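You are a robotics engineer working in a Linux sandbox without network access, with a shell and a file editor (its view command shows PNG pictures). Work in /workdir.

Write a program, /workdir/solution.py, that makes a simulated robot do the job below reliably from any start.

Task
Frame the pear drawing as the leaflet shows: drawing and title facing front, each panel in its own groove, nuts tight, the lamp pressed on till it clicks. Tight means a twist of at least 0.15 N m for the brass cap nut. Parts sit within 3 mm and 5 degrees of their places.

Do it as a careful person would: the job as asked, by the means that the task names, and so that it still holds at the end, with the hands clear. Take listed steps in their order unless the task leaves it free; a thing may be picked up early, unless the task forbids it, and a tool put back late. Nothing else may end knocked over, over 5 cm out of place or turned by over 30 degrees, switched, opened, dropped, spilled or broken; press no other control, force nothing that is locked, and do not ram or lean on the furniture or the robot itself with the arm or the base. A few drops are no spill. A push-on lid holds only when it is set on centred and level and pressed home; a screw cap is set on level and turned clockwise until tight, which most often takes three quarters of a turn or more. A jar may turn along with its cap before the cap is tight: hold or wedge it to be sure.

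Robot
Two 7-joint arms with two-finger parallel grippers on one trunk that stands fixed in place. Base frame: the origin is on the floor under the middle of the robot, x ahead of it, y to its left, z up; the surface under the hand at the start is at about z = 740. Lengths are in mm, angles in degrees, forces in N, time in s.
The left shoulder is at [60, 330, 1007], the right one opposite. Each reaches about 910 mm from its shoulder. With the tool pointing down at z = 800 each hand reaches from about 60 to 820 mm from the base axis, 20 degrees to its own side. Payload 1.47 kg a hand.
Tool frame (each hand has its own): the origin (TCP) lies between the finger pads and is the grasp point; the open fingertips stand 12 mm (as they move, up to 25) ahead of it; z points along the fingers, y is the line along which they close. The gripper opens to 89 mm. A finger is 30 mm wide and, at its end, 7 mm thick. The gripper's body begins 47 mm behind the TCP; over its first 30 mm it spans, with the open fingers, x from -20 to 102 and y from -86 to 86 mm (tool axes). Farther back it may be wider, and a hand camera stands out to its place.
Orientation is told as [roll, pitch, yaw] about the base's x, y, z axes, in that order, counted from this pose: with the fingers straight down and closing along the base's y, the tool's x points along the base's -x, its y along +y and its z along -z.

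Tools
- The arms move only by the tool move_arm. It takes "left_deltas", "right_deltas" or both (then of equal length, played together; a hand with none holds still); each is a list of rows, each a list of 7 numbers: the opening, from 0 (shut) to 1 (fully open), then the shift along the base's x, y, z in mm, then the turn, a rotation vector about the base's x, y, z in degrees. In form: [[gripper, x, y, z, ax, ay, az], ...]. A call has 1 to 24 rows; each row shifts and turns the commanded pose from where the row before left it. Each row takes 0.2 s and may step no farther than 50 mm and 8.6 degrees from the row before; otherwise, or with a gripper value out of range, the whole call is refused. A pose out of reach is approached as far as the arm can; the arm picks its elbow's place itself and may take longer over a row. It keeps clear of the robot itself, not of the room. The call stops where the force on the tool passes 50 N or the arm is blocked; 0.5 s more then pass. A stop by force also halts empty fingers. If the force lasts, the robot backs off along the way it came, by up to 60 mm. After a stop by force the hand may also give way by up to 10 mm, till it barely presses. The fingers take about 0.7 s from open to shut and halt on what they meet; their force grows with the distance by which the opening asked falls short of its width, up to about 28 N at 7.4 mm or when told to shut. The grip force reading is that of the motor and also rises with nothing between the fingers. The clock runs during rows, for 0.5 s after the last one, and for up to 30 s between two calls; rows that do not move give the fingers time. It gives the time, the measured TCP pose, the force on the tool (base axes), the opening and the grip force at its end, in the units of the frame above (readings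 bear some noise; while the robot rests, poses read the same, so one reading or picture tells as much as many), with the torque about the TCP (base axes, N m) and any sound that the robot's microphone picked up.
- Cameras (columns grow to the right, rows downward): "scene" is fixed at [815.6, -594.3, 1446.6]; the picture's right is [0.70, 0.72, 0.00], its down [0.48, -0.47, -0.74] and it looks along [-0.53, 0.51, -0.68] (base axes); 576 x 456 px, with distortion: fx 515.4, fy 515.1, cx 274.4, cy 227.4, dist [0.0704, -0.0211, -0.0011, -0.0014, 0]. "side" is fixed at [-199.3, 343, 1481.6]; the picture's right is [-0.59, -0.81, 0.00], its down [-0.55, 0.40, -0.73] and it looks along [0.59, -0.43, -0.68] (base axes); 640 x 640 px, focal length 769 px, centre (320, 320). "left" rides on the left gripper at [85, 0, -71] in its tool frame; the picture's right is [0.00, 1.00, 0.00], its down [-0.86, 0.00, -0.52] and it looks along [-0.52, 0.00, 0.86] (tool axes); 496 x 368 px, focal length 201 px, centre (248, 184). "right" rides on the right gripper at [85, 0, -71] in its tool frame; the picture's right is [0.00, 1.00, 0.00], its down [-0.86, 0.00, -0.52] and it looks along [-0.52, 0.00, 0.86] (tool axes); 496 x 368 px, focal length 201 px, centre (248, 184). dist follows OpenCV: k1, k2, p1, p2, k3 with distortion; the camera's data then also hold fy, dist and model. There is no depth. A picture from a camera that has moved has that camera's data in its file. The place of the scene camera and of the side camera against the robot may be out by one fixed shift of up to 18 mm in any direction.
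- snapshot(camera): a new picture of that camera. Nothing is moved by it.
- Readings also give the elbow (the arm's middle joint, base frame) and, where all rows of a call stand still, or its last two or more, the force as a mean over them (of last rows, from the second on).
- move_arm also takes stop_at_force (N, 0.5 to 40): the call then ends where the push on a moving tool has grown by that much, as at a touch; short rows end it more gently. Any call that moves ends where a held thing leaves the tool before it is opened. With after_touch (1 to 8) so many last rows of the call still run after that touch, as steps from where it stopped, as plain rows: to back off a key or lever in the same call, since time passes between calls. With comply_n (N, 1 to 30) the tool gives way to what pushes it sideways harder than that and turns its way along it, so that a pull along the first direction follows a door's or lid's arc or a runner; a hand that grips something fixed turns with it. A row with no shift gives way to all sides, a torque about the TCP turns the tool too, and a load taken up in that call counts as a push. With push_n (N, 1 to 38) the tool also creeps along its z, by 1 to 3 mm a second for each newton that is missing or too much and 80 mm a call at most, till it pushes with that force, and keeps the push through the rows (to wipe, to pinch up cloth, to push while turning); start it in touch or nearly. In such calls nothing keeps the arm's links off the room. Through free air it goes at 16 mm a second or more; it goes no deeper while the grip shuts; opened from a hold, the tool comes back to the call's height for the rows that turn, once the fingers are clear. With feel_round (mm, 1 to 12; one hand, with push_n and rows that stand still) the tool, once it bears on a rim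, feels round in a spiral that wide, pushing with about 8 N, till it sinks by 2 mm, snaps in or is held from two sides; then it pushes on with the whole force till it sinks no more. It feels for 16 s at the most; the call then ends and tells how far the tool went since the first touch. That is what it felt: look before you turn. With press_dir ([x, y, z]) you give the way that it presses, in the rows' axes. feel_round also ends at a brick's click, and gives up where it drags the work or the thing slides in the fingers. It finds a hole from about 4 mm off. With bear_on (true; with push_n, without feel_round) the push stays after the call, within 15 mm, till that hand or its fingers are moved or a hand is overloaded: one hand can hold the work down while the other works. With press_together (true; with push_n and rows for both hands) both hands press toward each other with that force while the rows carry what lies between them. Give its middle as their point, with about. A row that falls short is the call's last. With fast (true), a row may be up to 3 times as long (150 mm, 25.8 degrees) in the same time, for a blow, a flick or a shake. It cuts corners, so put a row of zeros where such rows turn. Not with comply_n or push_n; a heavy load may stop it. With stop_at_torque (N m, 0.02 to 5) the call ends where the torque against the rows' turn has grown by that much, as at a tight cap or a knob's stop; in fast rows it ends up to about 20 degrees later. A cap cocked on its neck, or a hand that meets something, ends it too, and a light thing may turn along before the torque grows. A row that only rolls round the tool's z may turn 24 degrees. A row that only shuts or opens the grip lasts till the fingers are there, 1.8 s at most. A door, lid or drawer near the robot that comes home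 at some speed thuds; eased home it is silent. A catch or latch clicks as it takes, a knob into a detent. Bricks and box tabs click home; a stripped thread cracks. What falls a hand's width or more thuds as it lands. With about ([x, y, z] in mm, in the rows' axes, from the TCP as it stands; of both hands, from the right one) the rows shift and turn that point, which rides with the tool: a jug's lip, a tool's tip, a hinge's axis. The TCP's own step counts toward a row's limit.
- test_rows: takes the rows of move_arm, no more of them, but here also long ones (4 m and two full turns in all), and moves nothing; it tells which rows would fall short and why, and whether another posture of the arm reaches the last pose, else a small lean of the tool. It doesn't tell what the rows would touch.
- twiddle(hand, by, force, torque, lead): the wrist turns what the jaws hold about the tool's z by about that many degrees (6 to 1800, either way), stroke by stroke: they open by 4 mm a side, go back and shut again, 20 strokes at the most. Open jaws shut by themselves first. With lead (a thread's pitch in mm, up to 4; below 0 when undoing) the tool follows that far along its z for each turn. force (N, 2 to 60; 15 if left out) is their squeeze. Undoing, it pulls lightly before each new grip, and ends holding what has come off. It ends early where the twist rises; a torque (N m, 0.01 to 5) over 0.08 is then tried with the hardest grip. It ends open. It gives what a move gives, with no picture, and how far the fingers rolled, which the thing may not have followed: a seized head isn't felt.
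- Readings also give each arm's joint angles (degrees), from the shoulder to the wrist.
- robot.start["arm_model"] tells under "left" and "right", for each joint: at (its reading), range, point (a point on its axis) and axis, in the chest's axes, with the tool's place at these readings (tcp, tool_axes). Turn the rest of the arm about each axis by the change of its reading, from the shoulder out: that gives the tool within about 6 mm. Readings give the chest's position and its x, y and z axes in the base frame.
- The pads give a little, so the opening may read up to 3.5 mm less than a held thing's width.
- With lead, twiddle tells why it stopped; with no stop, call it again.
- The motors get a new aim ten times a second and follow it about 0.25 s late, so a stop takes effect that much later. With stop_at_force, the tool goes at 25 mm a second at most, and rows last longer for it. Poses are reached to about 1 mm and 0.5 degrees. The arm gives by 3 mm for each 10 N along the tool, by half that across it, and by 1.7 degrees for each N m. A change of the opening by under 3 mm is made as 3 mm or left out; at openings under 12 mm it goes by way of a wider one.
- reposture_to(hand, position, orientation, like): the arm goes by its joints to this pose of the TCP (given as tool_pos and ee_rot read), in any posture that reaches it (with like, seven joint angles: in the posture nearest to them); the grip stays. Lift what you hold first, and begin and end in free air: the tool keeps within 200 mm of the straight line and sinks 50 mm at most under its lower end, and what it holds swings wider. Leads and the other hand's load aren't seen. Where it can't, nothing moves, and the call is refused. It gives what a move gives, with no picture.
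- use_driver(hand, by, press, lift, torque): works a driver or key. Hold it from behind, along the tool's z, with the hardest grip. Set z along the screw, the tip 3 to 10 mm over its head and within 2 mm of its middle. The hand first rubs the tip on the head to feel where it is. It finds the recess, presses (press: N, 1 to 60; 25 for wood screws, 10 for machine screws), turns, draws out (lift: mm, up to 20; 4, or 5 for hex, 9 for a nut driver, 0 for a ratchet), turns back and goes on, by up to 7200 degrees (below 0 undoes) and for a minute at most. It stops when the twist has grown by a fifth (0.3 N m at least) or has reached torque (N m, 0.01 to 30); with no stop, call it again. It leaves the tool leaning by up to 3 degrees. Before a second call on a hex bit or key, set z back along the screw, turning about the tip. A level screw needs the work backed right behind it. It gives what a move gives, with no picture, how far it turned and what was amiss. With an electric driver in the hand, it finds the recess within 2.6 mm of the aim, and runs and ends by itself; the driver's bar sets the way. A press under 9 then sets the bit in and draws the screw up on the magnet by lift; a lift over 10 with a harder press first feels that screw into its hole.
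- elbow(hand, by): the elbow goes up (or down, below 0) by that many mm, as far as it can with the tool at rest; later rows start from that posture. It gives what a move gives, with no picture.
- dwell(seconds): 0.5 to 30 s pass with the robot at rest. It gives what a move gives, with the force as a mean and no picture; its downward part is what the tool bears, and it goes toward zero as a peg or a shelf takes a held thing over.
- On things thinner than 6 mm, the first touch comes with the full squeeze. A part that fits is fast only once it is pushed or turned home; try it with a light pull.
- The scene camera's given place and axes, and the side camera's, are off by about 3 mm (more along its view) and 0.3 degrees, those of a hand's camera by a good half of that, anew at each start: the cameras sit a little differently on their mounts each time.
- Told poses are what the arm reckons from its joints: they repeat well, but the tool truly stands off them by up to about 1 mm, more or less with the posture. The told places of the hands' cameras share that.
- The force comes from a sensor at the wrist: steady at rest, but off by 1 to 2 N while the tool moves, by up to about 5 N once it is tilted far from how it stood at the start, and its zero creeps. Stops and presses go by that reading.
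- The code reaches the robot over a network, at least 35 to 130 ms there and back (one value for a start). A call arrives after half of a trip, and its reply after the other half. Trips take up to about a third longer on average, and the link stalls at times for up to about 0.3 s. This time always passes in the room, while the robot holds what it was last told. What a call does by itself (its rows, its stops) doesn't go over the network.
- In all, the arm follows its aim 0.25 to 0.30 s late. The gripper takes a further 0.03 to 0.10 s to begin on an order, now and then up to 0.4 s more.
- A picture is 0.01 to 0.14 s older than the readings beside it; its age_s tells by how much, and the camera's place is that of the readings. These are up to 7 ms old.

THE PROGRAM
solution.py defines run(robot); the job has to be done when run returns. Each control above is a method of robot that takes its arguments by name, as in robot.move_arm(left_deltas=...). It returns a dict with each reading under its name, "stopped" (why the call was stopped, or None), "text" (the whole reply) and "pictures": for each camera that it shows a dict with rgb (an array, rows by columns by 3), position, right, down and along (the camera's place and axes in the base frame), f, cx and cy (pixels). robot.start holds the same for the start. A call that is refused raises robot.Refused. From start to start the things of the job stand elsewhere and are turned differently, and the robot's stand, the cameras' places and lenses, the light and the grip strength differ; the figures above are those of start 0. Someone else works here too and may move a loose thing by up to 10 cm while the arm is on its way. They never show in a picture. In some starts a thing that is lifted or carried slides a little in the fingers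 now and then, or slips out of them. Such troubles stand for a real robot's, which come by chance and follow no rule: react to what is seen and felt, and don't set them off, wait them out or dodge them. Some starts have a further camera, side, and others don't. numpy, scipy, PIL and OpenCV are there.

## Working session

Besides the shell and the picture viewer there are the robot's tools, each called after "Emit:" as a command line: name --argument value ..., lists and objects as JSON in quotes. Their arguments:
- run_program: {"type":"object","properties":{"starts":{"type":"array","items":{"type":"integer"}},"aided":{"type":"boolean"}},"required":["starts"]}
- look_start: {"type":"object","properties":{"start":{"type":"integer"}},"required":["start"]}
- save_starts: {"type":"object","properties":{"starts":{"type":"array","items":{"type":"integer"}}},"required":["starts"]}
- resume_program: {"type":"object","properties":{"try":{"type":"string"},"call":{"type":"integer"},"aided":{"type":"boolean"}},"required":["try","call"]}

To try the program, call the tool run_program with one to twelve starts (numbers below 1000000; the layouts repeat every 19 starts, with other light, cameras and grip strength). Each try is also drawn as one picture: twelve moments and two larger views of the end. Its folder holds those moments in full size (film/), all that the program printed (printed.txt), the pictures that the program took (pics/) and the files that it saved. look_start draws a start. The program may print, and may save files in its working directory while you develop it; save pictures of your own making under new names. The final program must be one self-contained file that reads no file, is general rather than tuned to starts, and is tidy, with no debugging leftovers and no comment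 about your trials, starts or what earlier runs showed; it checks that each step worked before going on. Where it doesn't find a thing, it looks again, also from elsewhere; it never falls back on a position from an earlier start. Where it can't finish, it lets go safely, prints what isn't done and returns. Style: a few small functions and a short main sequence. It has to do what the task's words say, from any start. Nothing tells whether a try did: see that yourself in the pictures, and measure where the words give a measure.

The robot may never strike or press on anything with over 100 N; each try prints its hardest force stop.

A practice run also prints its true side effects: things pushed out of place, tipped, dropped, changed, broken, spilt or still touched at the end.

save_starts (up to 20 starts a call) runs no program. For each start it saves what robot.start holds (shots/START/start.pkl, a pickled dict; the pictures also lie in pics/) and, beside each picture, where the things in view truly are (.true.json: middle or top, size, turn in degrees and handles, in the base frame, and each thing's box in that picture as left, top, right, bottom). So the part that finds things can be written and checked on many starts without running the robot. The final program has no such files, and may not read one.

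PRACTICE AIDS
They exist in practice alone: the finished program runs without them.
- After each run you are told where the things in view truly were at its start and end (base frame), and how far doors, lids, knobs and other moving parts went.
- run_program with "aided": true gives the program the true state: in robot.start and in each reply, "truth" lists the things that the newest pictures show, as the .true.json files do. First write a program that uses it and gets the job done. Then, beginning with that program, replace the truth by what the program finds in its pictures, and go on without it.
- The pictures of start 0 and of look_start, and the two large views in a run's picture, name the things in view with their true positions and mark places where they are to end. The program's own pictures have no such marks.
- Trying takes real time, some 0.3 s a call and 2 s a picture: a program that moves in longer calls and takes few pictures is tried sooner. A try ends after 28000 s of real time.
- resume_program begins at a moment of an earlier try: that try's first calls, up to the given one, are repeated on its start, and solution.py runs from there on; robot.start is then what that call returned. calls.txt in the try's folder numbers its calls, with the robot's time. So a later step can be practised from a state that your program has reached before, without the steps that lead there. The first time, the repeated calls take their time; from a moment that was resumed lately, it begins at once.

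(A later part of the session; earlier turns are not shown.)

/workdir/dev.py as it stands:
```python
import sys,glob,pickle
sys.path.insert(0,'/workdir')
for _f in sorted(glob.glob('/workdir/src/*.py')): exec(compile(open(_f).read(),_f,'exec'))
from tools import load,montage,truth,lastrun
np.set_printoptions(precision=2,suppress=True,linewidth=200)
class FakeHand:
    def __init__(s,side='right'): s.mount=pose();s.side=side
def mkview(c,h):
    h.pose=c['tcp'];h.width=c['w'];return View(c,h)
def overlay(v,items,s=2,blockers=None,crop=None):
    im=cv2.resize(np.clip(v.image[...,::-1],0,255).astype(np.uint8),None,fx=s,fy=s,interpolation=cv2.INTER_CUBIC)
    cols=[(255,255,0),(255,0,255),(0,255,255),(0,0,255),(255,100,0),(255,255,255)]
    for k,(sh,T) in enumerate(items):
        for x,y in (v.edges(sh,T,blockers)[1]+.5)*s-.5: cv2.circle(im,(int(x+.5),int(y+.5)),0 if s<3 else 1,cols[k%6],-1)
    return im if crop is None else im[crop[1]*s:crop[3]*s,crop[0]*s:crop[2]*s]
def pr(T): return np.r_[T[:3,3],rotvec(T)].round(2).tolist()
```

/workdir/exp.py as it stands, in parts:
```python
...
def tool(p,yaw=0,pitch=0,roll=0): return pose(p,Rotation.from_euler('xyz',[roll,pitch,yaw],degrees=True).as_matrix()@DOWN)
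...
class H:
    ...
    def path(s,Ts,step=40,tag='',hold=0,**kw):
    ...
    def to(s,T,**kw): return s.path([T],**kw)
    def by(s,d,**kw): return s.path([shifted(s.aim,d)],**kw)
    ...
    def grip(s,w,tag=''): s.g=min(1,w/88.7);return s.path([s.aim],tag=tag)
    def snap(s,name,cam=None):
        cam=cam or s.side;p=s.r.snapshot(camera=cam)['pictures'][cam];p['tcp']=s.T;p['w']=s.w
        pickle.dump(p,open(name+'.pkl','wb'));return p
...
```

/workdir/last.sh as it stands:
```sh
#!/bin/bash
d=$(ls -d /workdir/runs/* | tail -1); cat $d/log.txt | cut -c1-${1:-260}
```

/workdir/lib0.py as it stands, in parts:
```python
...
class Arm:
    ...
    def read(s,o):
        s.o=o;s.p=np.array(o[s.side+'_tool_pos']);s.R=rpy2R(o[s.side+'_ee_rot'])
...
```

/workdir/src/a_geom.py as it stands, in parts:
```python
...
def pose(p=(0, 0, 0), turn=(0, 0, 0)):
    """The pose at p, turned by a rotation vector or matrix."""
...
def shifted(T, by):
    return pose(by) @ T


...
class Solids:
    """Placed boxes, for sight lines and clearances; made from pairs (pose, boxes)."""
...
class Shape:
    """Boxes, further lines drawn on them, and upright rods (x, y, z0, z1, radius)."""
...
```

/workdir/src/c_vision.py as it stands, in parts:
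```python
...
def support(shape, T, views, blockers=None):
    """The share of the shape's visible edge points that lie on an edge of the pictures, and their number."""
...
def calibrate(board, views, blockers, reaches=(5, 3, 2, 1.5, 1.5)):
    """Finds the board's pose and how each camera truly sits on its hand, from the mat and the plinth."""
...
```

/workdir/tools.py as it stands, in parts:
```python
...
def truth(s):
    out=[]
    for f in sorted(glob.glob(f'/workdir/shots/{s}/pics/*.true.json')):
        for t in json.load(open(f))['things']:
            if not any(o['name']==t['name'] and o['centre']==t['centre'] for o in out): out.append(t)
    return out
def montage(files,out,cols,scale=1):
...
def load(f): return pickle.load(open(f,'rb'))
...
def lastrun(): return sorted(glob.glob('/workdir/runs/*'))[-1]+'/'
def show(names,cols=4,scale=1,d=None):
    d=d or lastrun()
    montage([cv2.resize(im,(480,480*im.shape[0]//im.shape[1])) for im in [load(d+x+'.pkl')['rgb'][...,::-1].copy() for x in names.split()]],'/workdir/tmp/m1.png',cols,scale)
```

```bash
cd /workdir && ./last.sh 400 | head -50;python -c "
from tools import *
show('a1 a3 a4 a5 b0 b1 b2 b3 b4 c0 c1 c2 c3 c4 d0 d1 d2 d3 d4',5,0.8)"
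```

```text
r rail aim [234.0, -264.0, 774.0] at [234.0, -264.2, 774.0] [0.0, -0.1, -72.9] F [0.0, 0.3, 0.0] M [-0.15, 0.01, -0.02] w 40.0 28.0  {}
r rail try (0, 0) aim [405.0, -45.0, 978.0] at [403.9, -45.0, 978.6] [0.0, 0.3, -90.1] F [0.0, -0.3, -1.1] M [0.04, -0.01, 0.02] w 40.0 27.6  {}
r  press aim [405.0, -45.0, 958.0] at [405.4, -44.7, 960.7] [0.0, 0.0, -90.0] F [-1.0, -1.2, 6.5] M [-0.24, 0.07, 0.01] w 40.0 27.7  {}
r open aim [405.0, -45.0, 958.0] at [404.6, -45.1, 954.4] [0.0, -0.1, -90.0] F [0.0, -0.1, 0.2] M [0.02, 0.0, 0.01] w 60.4 0.0  {}
r nut aim [389.0, -245.0, 774.0] at [389.5, -244.3, 774.5] [-0.1, 0.0, 89.9] F [0.1, -0.1, 0.1] M [0.01, 0.02, 0.01] w 23.6 27.7  {}
r touch aim [405.0, -151.0, 982.6] at [404.7, -151.0, 982.6] [0.1, -0.1, -90.2] F [-0.4, -0.4, 0.7] M [0.01, -0.02, 0.01] w 23.6 27.8 TOUCH row 8  {}
r tw aim [403.6, -150.7, 979.7] at [403.6, -150.7, 979.7] [0.8, 0.6, 59.5] F [0.1, 0.1, 0.0] M [-0.03, 0.01, 0.03] w 36.0 0.0  {'fingers rolled': 1110.0, 'strokes': 7}
238.7 ['clock: 238.7', 'fingers rolled: 1110.0', 'strokes: 7']
r arm aim [475.0, -400.0, 812.0] at [474.8, -399.7, 812.0] [0.0, -0.1, -180.0] F [0.0, 0.3, 0.1] M [-0.01, 0.01, 0.01] w 12.0 27.8  {}
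r arm try (0, 0) aim [404.9, -44.9, 1037.6] at [405.3, -44.8, 1037.6] [0.1, -0.1, -180.0] F [-0.2, -0.4, 0.4] M [0.03, -0.02, 0.01] w 12.0 28.0 TOUCH row 6  {}
r arm try (1.5, 0) aim [406.5, -44.9, 1037.6] at [406.9, -44.7, 1037.6] [0.1, -0.1, -180.0] F [-0.3, 0.0, 0.6] M [-0.03, 0.01, 0.01] w 12.0 27.2 TOUCH row 6  {}
r arm try (-1.5, 0) aim [403.5, -45.0, 1028.0] at [403.3, -45.2, 1029.5] [0.0, -0.1, -179.9] F [-0.7, 0.7, 2.8] M [0.01, 0.08, 0.04] w 12.0 28.0  {}
r  press aim [403.3, -45.2, 1029.1] at [403.4, -44.9, 1029.1] [0.1, -0.3, -180.0] F [-0.8, 0.1, 0.6] M [-0.04, 0.1, 0.01] w 12.0 28.1 TOUCH row 4  {}
r  press aim [403.4, -44.9, 1028.4] at [403.4, -44.9, 1028.4] [-0.1, -0.2, 180.0] F [-0.4, 0.0, -0.5] M [-0.05, 0.07, 0.01] w 12.0 27.9 TOUCH row 7  {}
r open aim [403.4, -44.9, 1028.4] at [403.1, -45.3, 1028.9] [-0.1, -0.2, 180.0] F [0.2, 0.3, 0.2] M [-0.04, 0.04, 0.0] w 26.0 0.1  {}
r lamp aim [322.0, -363.0, 774.0] at [322.5, -362.7, 773.5] [0.0, 0.1, -89.1] F [0.2, 0.2, 0.3] M [-0.02, 0.03, 0.02] w 22.0 28.1  {}
r touch aim [366.6, -44.7, 1044.3] at [366.6, -44.6, 1044.3] [0.1, 0.0, -90.1] F [-0.9, -0.2, 2.6] M [-0.01, 0.05, 0.01] w 22.0 27.8 TOUCH row 10 {}
r  press aim [366.6, -44.6, 1041.5] at [366.2, -44.7, 1041.5] [0.1, 0.0, -90.1] F [-1.1, 0.2, 4.7] M [-0.01, 0.13, 0.0] w 22.0 28.3 TOUCH row 7  {}
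r  press aim [366.2, -44.7, 1041.0] at [366.4, -43.8, 1041.0] [0.4, 0.5, -89.9] F [-1.7, -0.1, 6.2] M [-0.01, 0.13, 0.01] w 22.0 27.3 TOUCH row 9  {}
r open aim [366.2, -44.7, 1041.0] at [366.3, -46.8, 1038.2] [-0.3, -0.4, -90.4] F [0.1, 0.0, 0.4] M [-0.02, 0.02, 0.0] w 42.4 0.1  {}
r push aim [366.2, -44.8, 1037.3] at [366.4, -43.9, 1037.3] [0.3, 0.3, -90.4] F [-1.0, -0.1, 2.7] M [-0.07, 0.03, 0.01] w 0.0 22.2 TOUCH row 19 {'heard': 'snap'}
r  press aim [366.2, -44.8, 1017.3] at [366.1, -43.4, 1034.8] [1.0, 0.1, -89.6] F [-6.4, -2.5, 28.3] M [-0.17, 0.17, -0.11] w 0.0 22.1  {}
r  press aim [368.7, -41.9, 1037.4] at [368.7, -41.9, 1037.4] [1.8, 0.5, -89.9] F [-1.3, -1.0, 6.4] M [-0.09, 0.09, -0.03] w 0.0 22.1 stopped in row 8 (right hand): the force on the tool passed its limit at 52 N (the readings are from after the stop); the commanded pose is now the measured one {}
r title aim [251.2, 245.0, 783.9] at [251.5, 244.3, 783.9] [-0.3, -24.9, 0.3] F [0.0, 0.0, 0.3] M [-0.02, 0.06, 0.01] w 60.0 27.3  {}
r  aim [251.8, 244.9, 840.5] at [251.8, 244.9, 840.5] [0.5, -25.0, -0.4] F [0.3, 0.2, 0.1] M [-0.04, 0.05, 0.01] w 0.0 18.1 stopped in row 7 (right hand): the held thing left the tool; the commanded pose is now the measured one {}
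r title try (0, 0) aim [360.2, -45.0, 796.3] at [360.6, -44.9, 796.3] [0.2, -24.9, -0.1] F [-0.1, 0.0, 0.4] M [-0.01, 0.03, 0.01] w 0.0 22.0 TOUCH row 5  {}
r  press aim [360.6, -44.9, 796.1] at [360.5, -44.9, 796.1] [0.2, -24.9, -0.1] F [-0.3, 0.0, 0.8] M [-0.03, 0.03, 0.0] w 0.0 21.7 TOUCH row 3  {}
r open aim [360.6, -44.9, 796.1] at [360.2, -45.0, 795.9] [0.2, -24.9, -0.1] F [0.0, 0.0, 0.7] M [-0.01, 0.07, 0.03] w 80.4 0.1  {}
```

View /workdir/tmp/m1.png

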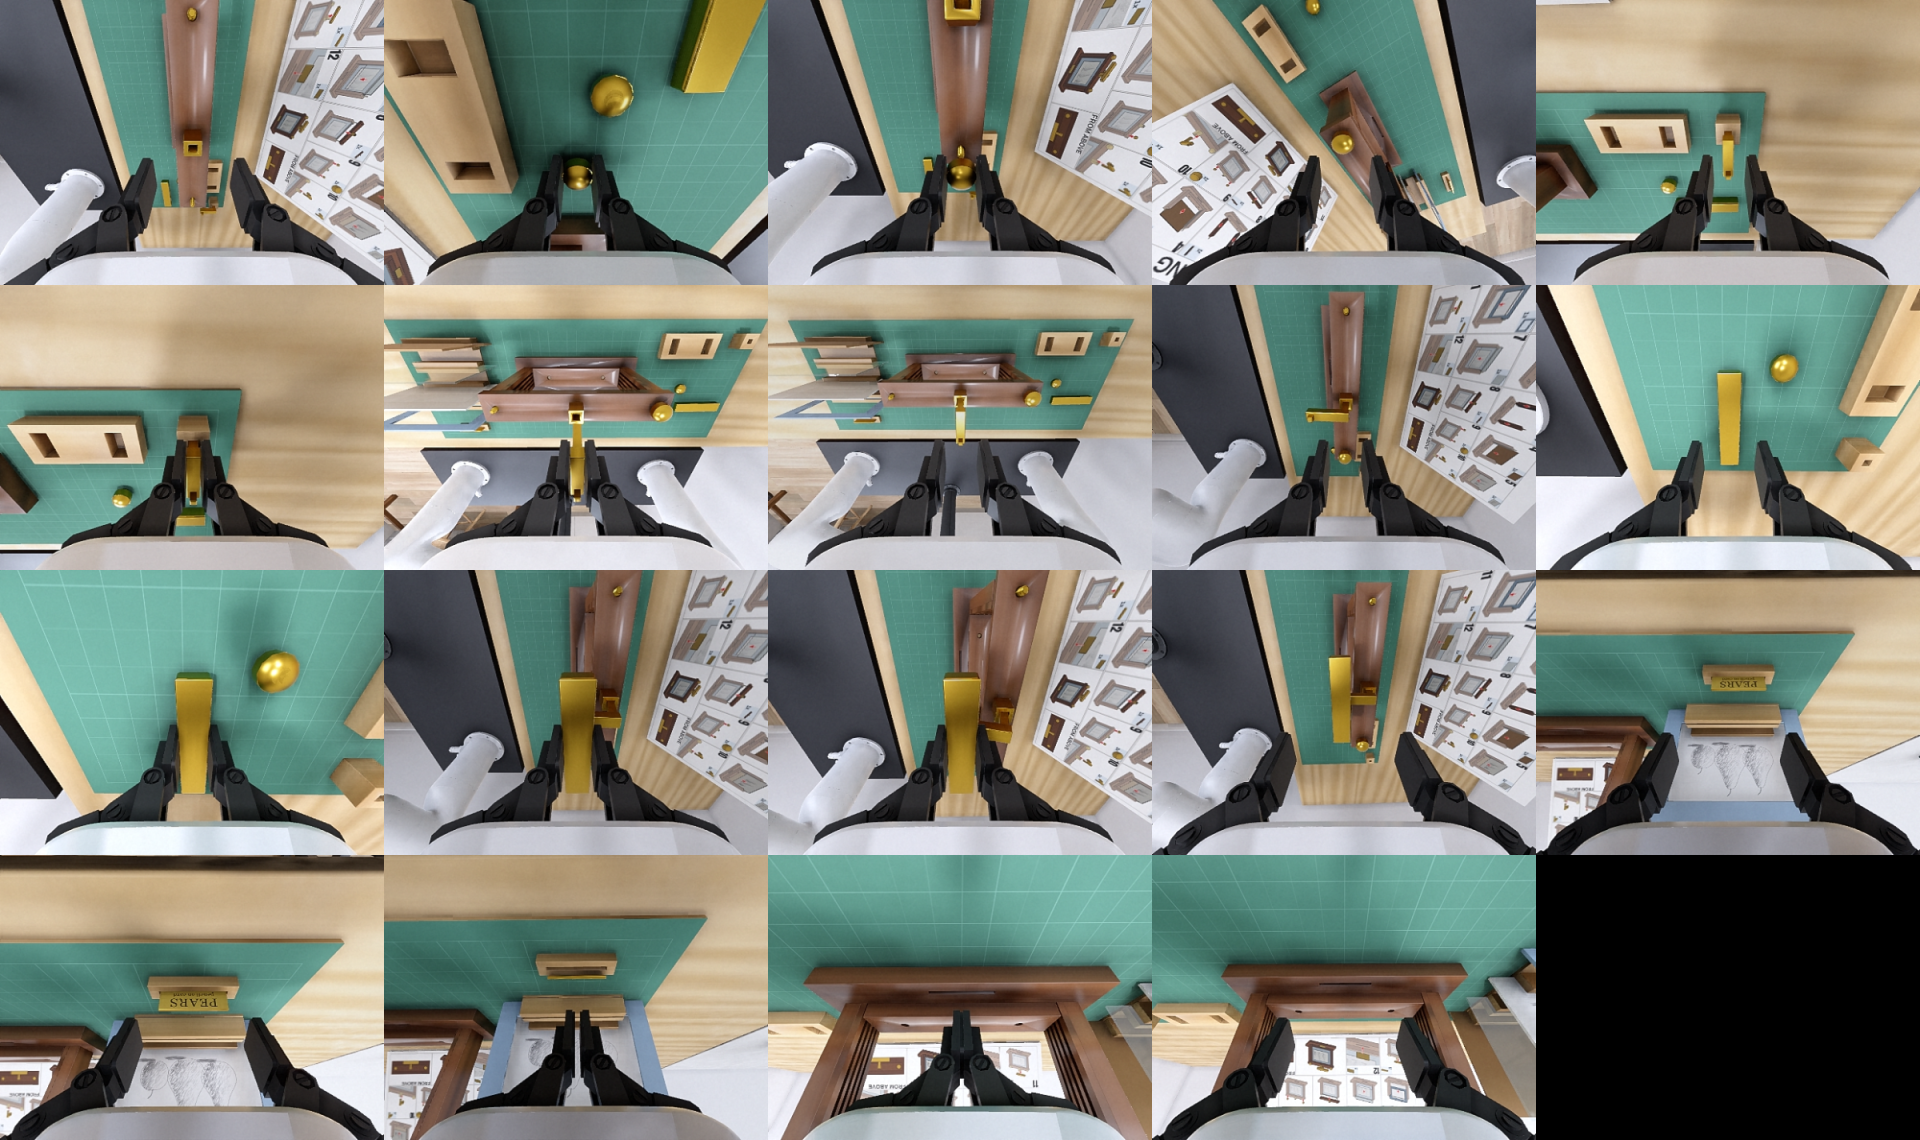

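```bash
cd /workdir
cat > tmp/t2.py <<'E'
exec(open('/workdir/dev.py').read())
d='runs/018_start16/'
h=FakeHand();V={k:mkview(load(d+k+'.pkl'),h) for k in 'a1 a5 b0 b1 b2 b3 b4 c2 c3 c4 d0 d1 d2 d3 d4'.split()}
B=pose((400,-45,746))
P1=B@pose((5,-106,9));P2=B@pose((5,106,9),(0,0,180));TR=B@pose((5,0,187))
bl=Solids([(P1,POST.boxes),(P2,POST.boxes),(TR,LONG_RAIL.boxes),(B@pose((5,0,22)),SHORT_RAIL.boxes)])
B2=calibrate(B,[V[k] for k in 'a1 a5 b0 b2 b3 b4 d0 d3 d4'.split()],bl);print(pr(B2),pr(h.mount))
ims=[]
S=[3,3,3,2,2,2]
print('rail',pr(fit(LONG_RAIL,TR,[V['b3'],V['b4'],V['a1']],S)))
for k,z in(('b3',966),('b4',966),('c4',949),('b2',1000)):
  best=max((fit(LAMP_ARM,pose((405,-45,z+dz)),[V[k]] if k!='b3' else [V['b3'],V['b4']],[2,2,3,1,1,1]) for dz in(-16,-12,-8,-4,0,4)),key=lambda T:support(LAMP_ARM,T,[V[k]])[0])
  print(k,pr(best),support(LAMP_ARM,best,[V[k]]));ims.append(overlay(V[k],[(LAMP_ARM,best),(LONG_RAIL,TR)],4,crop=(188,120,308,260)))
T=fit(TITLE,pose((260,245,750)),[V['d0'],V['d1']],[2,2,1,1,1,1]);print(pr(T))
HOLD=Shape([box(20,72,(0,14))])
for k in('d0','d1','d2'): ims.append(overlay(V[k],[(TITLE,T),(HOLD,pose((260,245,746)))],3,crop=(168,80,328,240)))
ims.append(overlay(V['d4'],[(PLINTH,B2)],3,crop=(168,110,328,270)))
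montage(ims,'tmp/m1.png',4)
E
python tmp/t2.py
```

```text
[399.79, -44.37, 744.72, 0.0, -0.01, 0.12] [-0.18, 0.76, -2.65, -0.11, 0.17, -0.01]
rail [405.94, -43.89, 931.06, -0.01, -0.09, 0.05]
b3 [404.85, -43.31, 961.34, 1.29, -1.21, -0.33] (np.float64(0.7139608310291835), 252)
b4 [403.05, -46.77, 957.1, -0.55, -0.22, -1.01] (np.float64(0.6778529734083503), 222)
c4 [407.19, -45.48, 942.8, 0.22, -0.31, -0.08] (np.float64(0.3865263921563234), 243)
b2 [405.77, -44.6, 996.61, 0.01, -0.06, -0.03] (np.float64(0.7629444016718585), 124)
[258.69, 244.63, 750.92, 0.0, -0.08, 0.38]
```

View /workdir/tmp/m1.png

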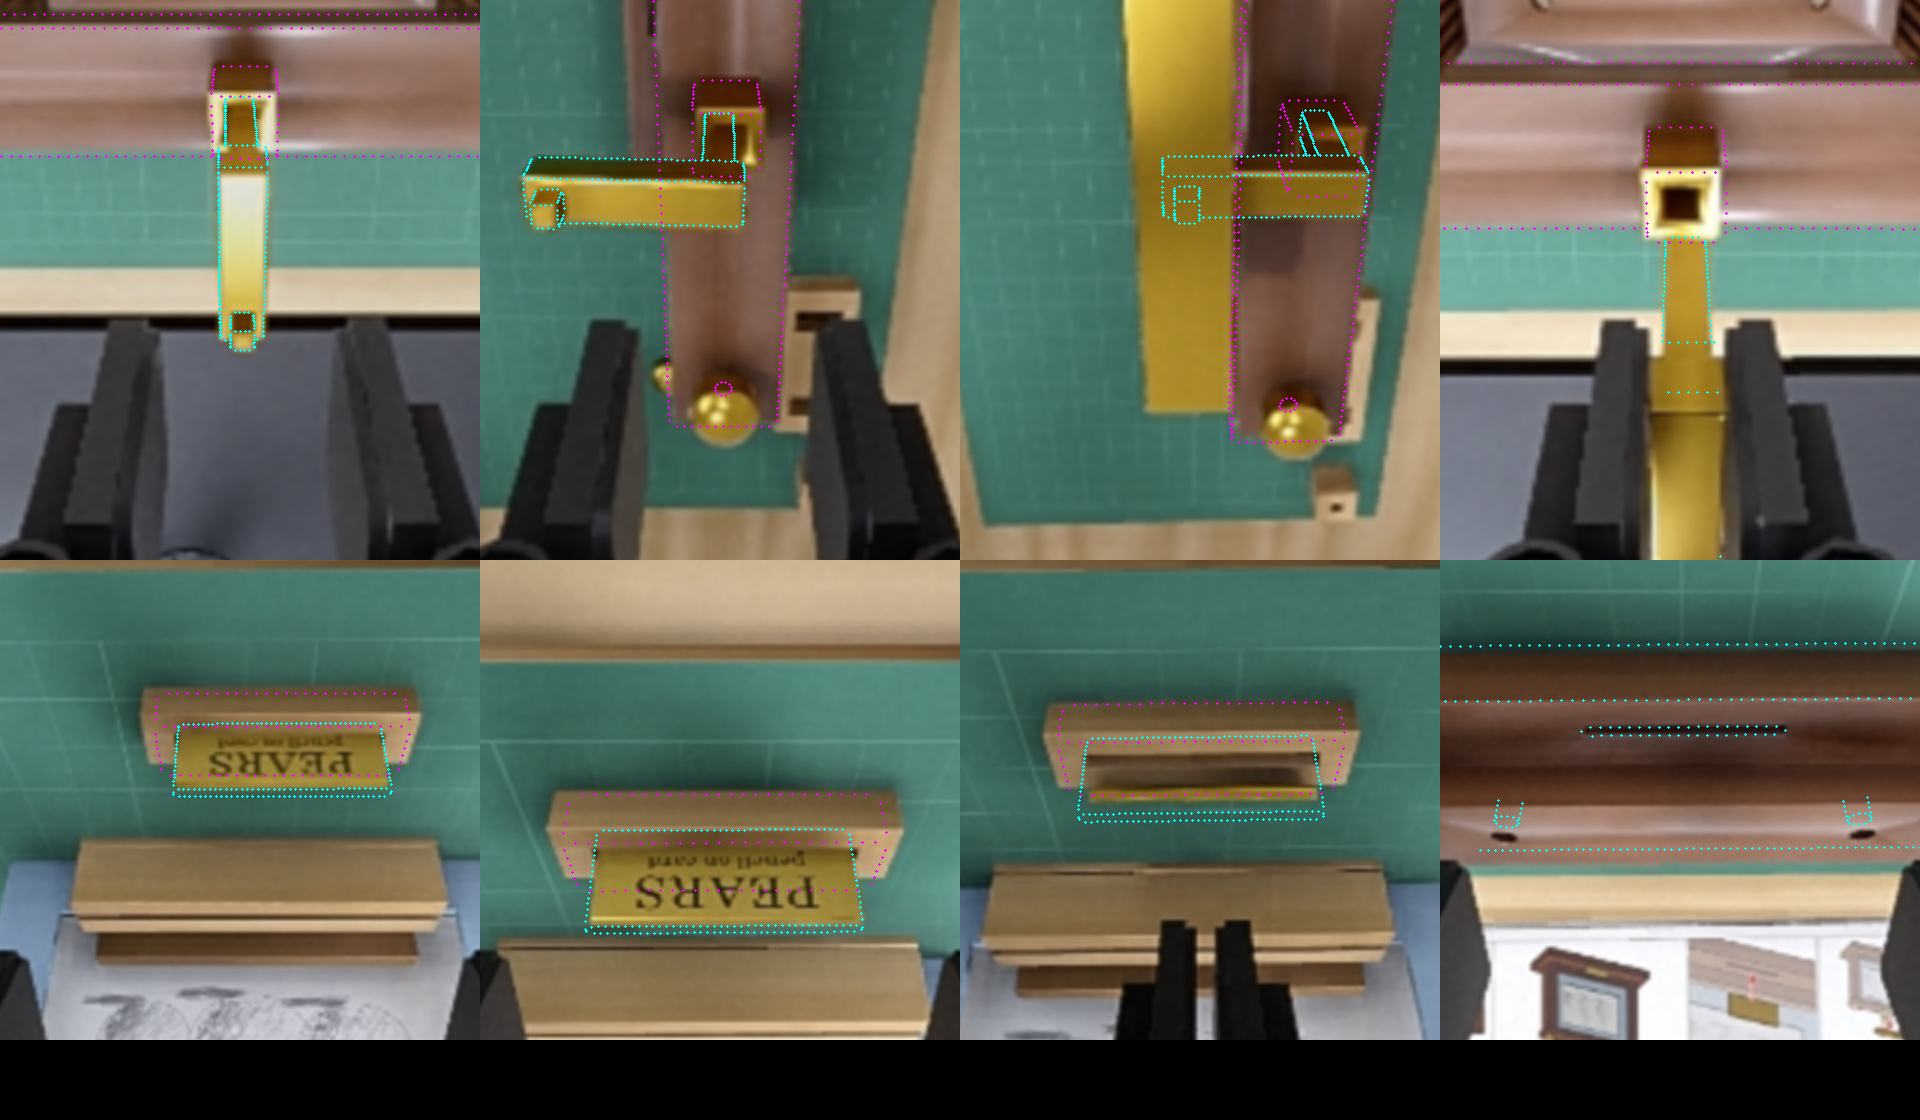

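```bash
cd /workdir && cat > solution.py <<'E'
exec(open('/workdir/exp.py').read())
def run(robot):
    L=H(robot,'left');R=H(robot,'right')
    L.to(tool((380,480,1150),0));R.grip(80)
    R.path([tool((300,0,1130),-20),tool((270,150,1000),0,-25),tool((241,235,860),0,-25)])
    G=tool((251.2,245,783.9),0,-25)
    for k in range(3):
        R.to(shifted(G,(0,0,20)));R.to(G,step=10);R.grip(0,'title');R.snap(f'a{k}');R.by((0,0,15),step=5,tag='up');R.snap(f'b{k}');R.by((0,0,60),step=10,tag='up');R.snap(f'c{k}')
        if R.w<50: break
        R.by((0,-150,0),step=25);R.by((0,150,0),step=25,tag='back');R.snap(f'd{k}');R.to(shifted(G,(0,0,15)));R.by((0,0,-15),step=2.5,stop_at_force=3,tag='down');R.grip(80)
E
```

```text
(no output)
```

Emit:
run_program --starts '[15]'

```text
start 15: the program ran to its end; ended at 52 s after 45 calls; force stops 0; side effects: none; picture: runs/019_start15/film.png
truly, at the start (base frame, mm): short bottom rail middle [270.0, 65.0, 754.0], turned -90.0 degrees; grooved post middle [538.0, -96.0, 755.0], turned -180.0 degrees; grooved post middle [606.0, -375.0, 752.0], turned 169.0 degrees; clear pane middle [423.0, 240.0, 824.0], turned -90.0 degrees; window mount middle [337.0, 240.0, 824.0], turned -90.0 degrees; pear drawing middle [378.0, 240.0, 824.0], turned -90.0 degrees; backing board middle [468.0, 240.0, 824.0], turned -90.0 degrees; long top rail middle [239.0, -192.0, 767.0], turned 88.0 degrees; lamp arm middle [455.0, -400.0, 778.0], turned -90.0 degrees; title plate middle [260.0, 245.0, 763.0], turned -90.0 degrees; brass cap nut middle [356.0, -252.0, 756.0], turned -47.0 degrees; brass cap nut middle [370.0, -305.0, 756.0], turned -90.0 degrees; picture lamp middle [320.0, -380.0, 754.0], turned -90.0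 degrees; frame plinth middle [400.0, -45.0, 762.0], turned -90.0 degrees; green parts board middle [365.0, -45.0, 758.0], turned -90.0 degrees; framing leaflet middle [673.0, -115.0, 873.0], turned -100.0 degrees
truly, at the end (base frame, mm): short bottom rail middle [270.0, 65.0, 754.0], turned -90.0 degrees; grooved post middle [538.0, -96.0, 755.0], turned -180.0 degrees; grooved post middle [606.0, -375.0, 752.0], turned 169.0 degrees; clear pane middle [423.0, 240.0, 824.0], turned -90.0 degrees; window mount middle [337.0, 240.0, 824.0], turned -90.0 degrees; pear drawing middle [378.0, 240.0, 824.0], turned -90.0 degrees; backing board middle [468.0, 240.0, 824.0], turned -90.0 degrees; long top rail middle [239.0, -192.0, 767.0], turned 88.0 degrees; lamp arm middle [455.0, -400.0, 778.0], turned -90.0 degrees; title plate middle [297.0, 245.0, 747.0], turned -91.0 degrees; brass cap nut middle [356.0, -252.0, 756.0], turned -47.0 degrees; brass cap nut middle [370.0, -305.0, 756.0], turned -90.0 degrees; picture lamp middle [320.0, -380.0, 754.0], turned -90.0 degrees; green parts board middle [365.0, -45.0, 758.0], turned -90.0 degrees; frame plinth middle [400.0, -45.0, 762.0], turned -90.0 degrees
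```

```bash
cd /workdir && ./last.sh 400 | head -50;python -c "
from tools import *
d=lastrun()
montage([load(f)['rgb'][100:260,168:328,::-1].copy() for f in sorted(glob.glob(d+'[a-d][0-9].pkl'),key=lambda f:f[-5]+f[-6])],'tmp/m1.png',4,2)"
```

```text
r title aim [251.2, 245.0, 783.9] at [251.0, 244.8, 783.9] [0.1, -24.9, 0.0] F [0.2, 0.2, 0.0] M [-0.04, 0.05, -0.02] w 60.1 27.5  {}
r up aim [251.2, 245.0, 798.9] at [251.4, 244.5, 799.1] [0.1, -24.9, 0.0] F [0.2, 0.1, -0.6] M [-0.03, 0.02, -0.01] w 60.1 27.8  {}
r up aim [251.2, 245.0, 858.9] at [251.4, 244.5, 858.5] [0.1, -24.9, 0.0] F [0.0, 0.1, -0.4] M [-0.03, 0.0, -0.01] w 60.1 27.6  {}
r back aim [251.2, 245.0, 858.9] at [251.1, 245.1, 858.8] [0.1, -24.9, 0.0] F [0.0, 0.2, -0.6] M [-0.05, -0.01, -0.02] w 60.1 27.4  {}
r down aim [251.2, 245.4, 791.1] at [251.5, 245.6, 791.1] [0.1, -24.9, 0.0] F [0.1, 0.1, -0.2] M [-0.02, 0.03, -0.01] w 60.1 27.8 TOUCH row 6  {}
r title aim [251.2, 245.0, 783.9] at [251.2, 244.7, 784.2] [0.2, -24.9, -0.1] F [0.4, 0.2, -0.2] M [-0.05, 0.04, -0.02] w 60.1 28.4  {}
r up aim [251.2, 245.0, 798.9] at [251.8, 244.6, 798.4] [0.1, -24.9, 0.0] F [0.3, -0.1, -0.4] M [0.0, 0.04, 0.0] w 60.1 27.6  {}
r up aim [251.2, 245.0, 858.9] at [251.0, 245.7, 859.1] [0.2, -24.9, -0.1] F [0.4, 0.3, -0.6] M [-0.06, 0.04, -0.03] w 60.1 27.9  {}
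r back aim [251.2, 245.0, 858.9] at [250.6, 244.3, 858.6] [0.1, -24.9, -0.1] F [0.2, -0.1, -0.6] M [0.0, 0.02, 0.0] w 60.1 27.8  {}
r down aim [251.2, 245.0, 783.9] at [250.6, 245.3, 784.0] [0.2, -24.9, -0.1] F [0.3, 0.2, 1.2] M [-0.05, 0.04, 0.0] w 60.1 27.7  {}
r title aim [251.2, 245.0, 783.9] at [251.5, 245.4, 784.4] [0.3, -24.9, -0.1] F [0.0, -0.7, 2.6] M [0.02, 0.01, -0.02] w 60.1 27.8  {}
r up aim [251.2, 245.0, 798.9] at [251.3, 244.3, 797.6] [0.1, -24.9, 0.0] F [0.6, -0.1, -0.4] M [0.0, 0.1, -0.01] w 60.1 27.4  {}
r up aim [251.2, 245.0, 858.9] at [251.5, 245.6, 859.6] [0.1, -24.9, 0.0] F [0.6, 0.3, -0.6] M [-0.05, 0.08, -0.03] w 60.1 28.1  {}
r back aim [251.2, 245.0, 858.9] at [251.9, 245.1, 858.0] [0.0, -24.8, 0.0] F [0.5, 0.0, -0.4] M [-0.03, 0.07, -0.01] w 60.1 27.7  {}
r down aim [250.8, 245.5, 792.5] at [250.9, 245.7, 792.5] [0.2, -24.9, 0.0] F [0.1, 0.1, 0.5] M [-0.04, 0.04, -0.02] w 60.1 27.5 TOUCH row 6  {}
```

View /workdir/tmp/m1.png

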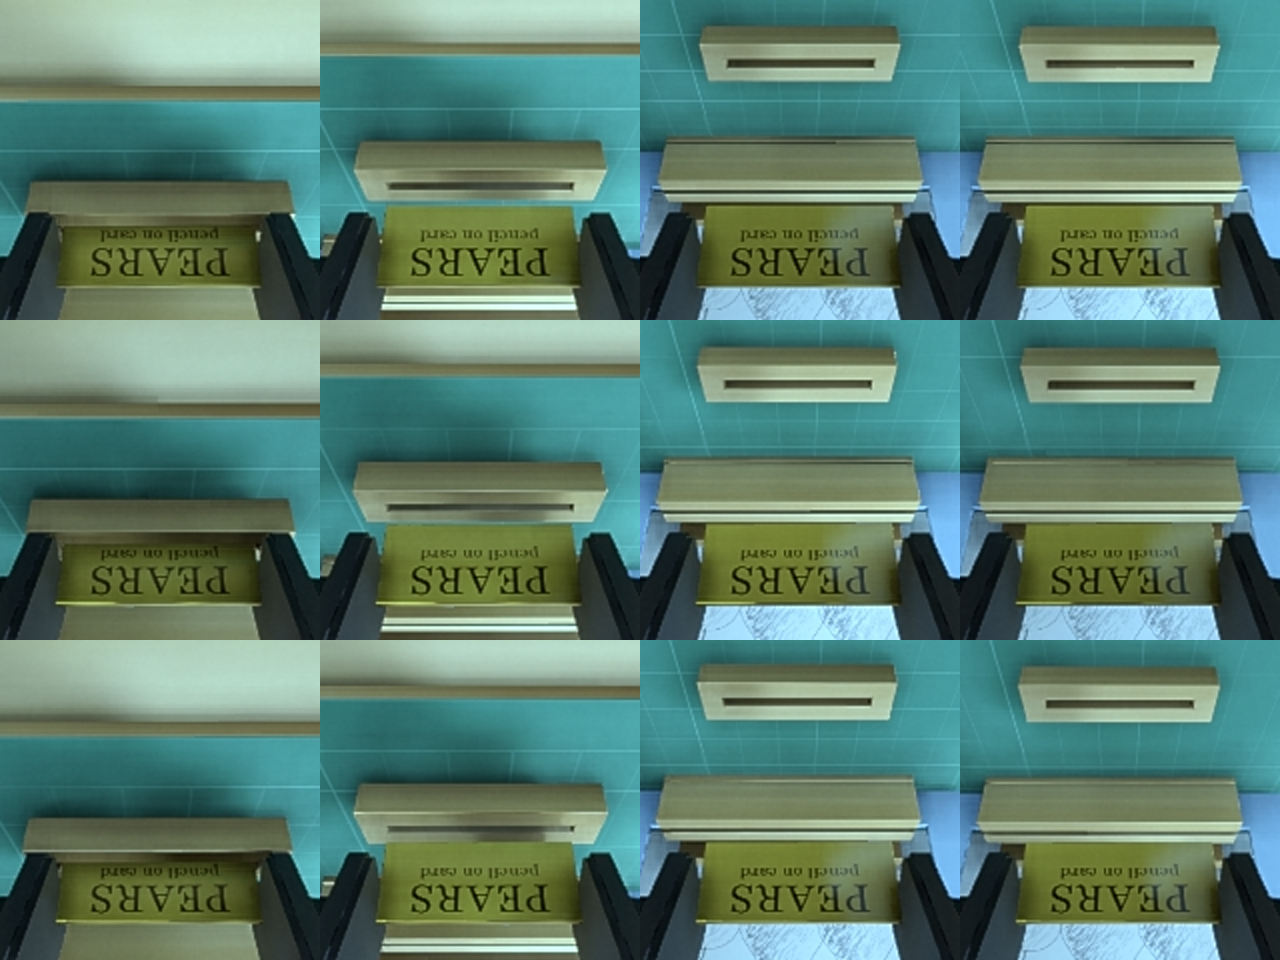

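```bash
cd /workdir
python - <<'E'
from tools import *
import time
for r in ('018_start16','019_start15','015_start16'):
    fs=glob.glob(f'runs/{r}/*');t=[os.path.getmtime(f) for f in fs];print(r,max(t)-min(t))
montage([cv2.resize(cv2.imread(f'shots/{s}/pics/000_scene.png'),(384,304)) for s in range(19)],'tmp/m1.png',5)
for s in range(19):
    T=truth(s);P=[t['centre'] for t in T if 'plinth' in t['name']][0]
    print(s,P[:2],' '.join(f"{t['name'].split()[-2][:2]+t['name'].split()[-1][:1]}({t['centre'][0]-P[0]:.0f},{t['centre'][1]-P[1]:.0f},{t['centre'][2]:.0f},t{t['tilt']})" for t in T if any(k in t['name'] for k in('rail','post','nut','picture','leaflet'))))
E
```

```text
018_start16 1798864806.4519398
019_start15 1798865094.4239535
015_start16 1798862256.6158178
0 [400.0, -95.0] bor(-187,23,754,t17) grp(-147,-329,757,t90) grp(148,-42,751,t90) tor(-130,-145,767,t0) can(-30,-200,756,t0) can(-29,-240,756,t0) pil(-53,-337,754,t0) frl(292,-12,873,t0)
1 [500.0, 5.0] bor(122,73,753,t16) grp(137,-39,764,t92) grp(-125,-371,757,t90) tor(-130,-145,767,t0) can(-46,-189,756,t0) can(-30,-260,756,t0) pil(-80,-335,754,t0) frl(295,46,873,t0)
2 [500.0, -45.0] bor(-195,262,753,t9) grp(95,-182,779,t86) grp(111,-204,757,t90) tor(-130,-145,767,t0) can(-30,-200,756,t0) can(-30,-260,756,t0) pil(-52,-321,754,t0) frl(279,-17,873,t0)
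3 [450.0, 105.0] bor(-146,33,754,t0) grp(126,-65,756,t92) grp(-35,-199,778,t89) tor(-143,-225,767,t0) can(-25,-219,756,t0) pil(-80,-335,754,t0) frl(288,-36,873,t0)
4 [500.0, -45.0] bor(-195,198,752,t11) grp(98,-394,757,t90) grp(-9,-349,849,t0) tor(-130,-145,767,t0) can(-30,-200,756,t0) can(-30,-260,756,t0) pil(-80,-335,754,t0) frl(269,67,873,t0)
5 [500.0, -95.0] bor(-133,129,754,t0) grp(189,-191,818,t45) grp(179,-286,828,t40) tor(-130,-145,767,t0) can(-30,-200,756,t0) can(-30,-260,756,t0) pil(-83,-353,754,t0) frl(289,-90,873,t0)
6 [500.0, 5.0] bor(-130,110,754,t0) grp(109,-215,849,t0) grp(-175,-342,757,t90) tor(-152,-173,767,t0) can(-40,-212,756,t0) can(-30,-260,756,t0) pil(-80,-335,754,t0) frl(303,-1,873,t0)
7 [450.0, -45.0] bor(109,41,754,t0) grp(-184,-188,757,t90) grp(-72,-228,775,t92) tor(-130,-145,767,t0) can(-30,-200,756,t0) can(-30,-260,756,t0) pil(-80,-335,754,t0) frl(295,85,873,t0)
8 [450.0, 5.0] bor(-130,110,754,t0) grp(67,-394,757,t90) grp(17,-294,849,t0) tor(-158,-178,767,t0) can(-30,-200,756,t0) can(-30,-260,756,t0) pil(-77,-352,754,t0) frl(257,58,873,t0)
9 [400.0, -45.0] bor(-154,87,754,t0) grp(192,-252,815,t51) grp(191,-178,816,t46) tor(-134,-297,767,t0) can(-30,-200,756,t0) can(-30,-260,756,t0) pil(-80,-335,754,t0) frl(275,-42,873,t0)
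10 [450.0, 5.0] bor(-191,144,753,t14) grp(65,-210,853,t0) grp(-14,-360,757,t90) tor(-130,-145,767,t0) can(-30,-200,756,t0) can(-17,-258,756,t0) pil(-80,-335,754,t0) frl(264,126,873,t0)
11 [450.0, 5.0] bor(-130,110,754,t0) grp(128,-56,755,t91) grp(-78,-253,766,t90) tor(-162,-372,767,t0) can(-37,-181,756,t0) can(-29,-259,756,t0) pil(-80,-335,754,t0) frl(260,59,873,t0)
12 [400.0, 5.0] bor(-162,116,754,t0) grp(8,-242,849,t0) grp(-82,-204,757,t90) tor(-130,-145,767,t0) can(-30,-200,756,t0) can(-30,-260,756,t0) pil(-47,-324,754,t0) frl(303,79,873,t0)
13 [500.0, 105.0] bor(96,74,754,t0) grp(-79,-153,849,t0) grp(72,-318,766,t90) tor(-130,-145,767,t0) can(-30,-200,756,t0) can(-30,-260,756,t0) pil(-80,-335,754,t0)
14 [450.0, 55.0] bor(-152,93,754,t0) grp(14,-92,779,t90) grp(-78,-226,849,t0) tor(-130,-145,767,t0) can(-30,-200,756,t0) can(-30,-260,756,t0) pil(-80,-335,754,t0) frl(257,-105,873,t0)
15 [400.0, -45.0] bor(-130,110,754,t0) grp(138,-51,755,t91) grp(206,-330,752,t91) tor(-161,-147,767,t0) can(-44,-207,756,t0) can(-30,-260,756,t0) pil(-80,-335,754,t0) frl(273,-70,873,t0)
16 [400.0, -45.0] bor(-151,70,754,t0) grp(65,-210,853,t0) grp(77,-328,766,t90) tor(-166,-219,767,t0) can(-11,-200,756,t0) can(-30,-260,756,t0) pil(-78,-318,754,t0) frl(287,-36,873,t0)
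17 [550.0, -95.0] bor(-191,110,753,t9) grp(108,-58,757,t90) grp(-160,-362,849,t0) tor(-150,-200,767,t0) can(-30,-200,756,t0) can(-29,-277,756,t0) pil(-80,-335,754,t0)
18 [650.0, 5.0] bor(-175,233,754,t0) grp(32,-176,849,t0) grp(70,-326,766,t90) tor(-130,-145,767,t0) can(-30,-200,756,t0) can(-30,-260,756,t0) pil(-59,-342,754,t0)
```

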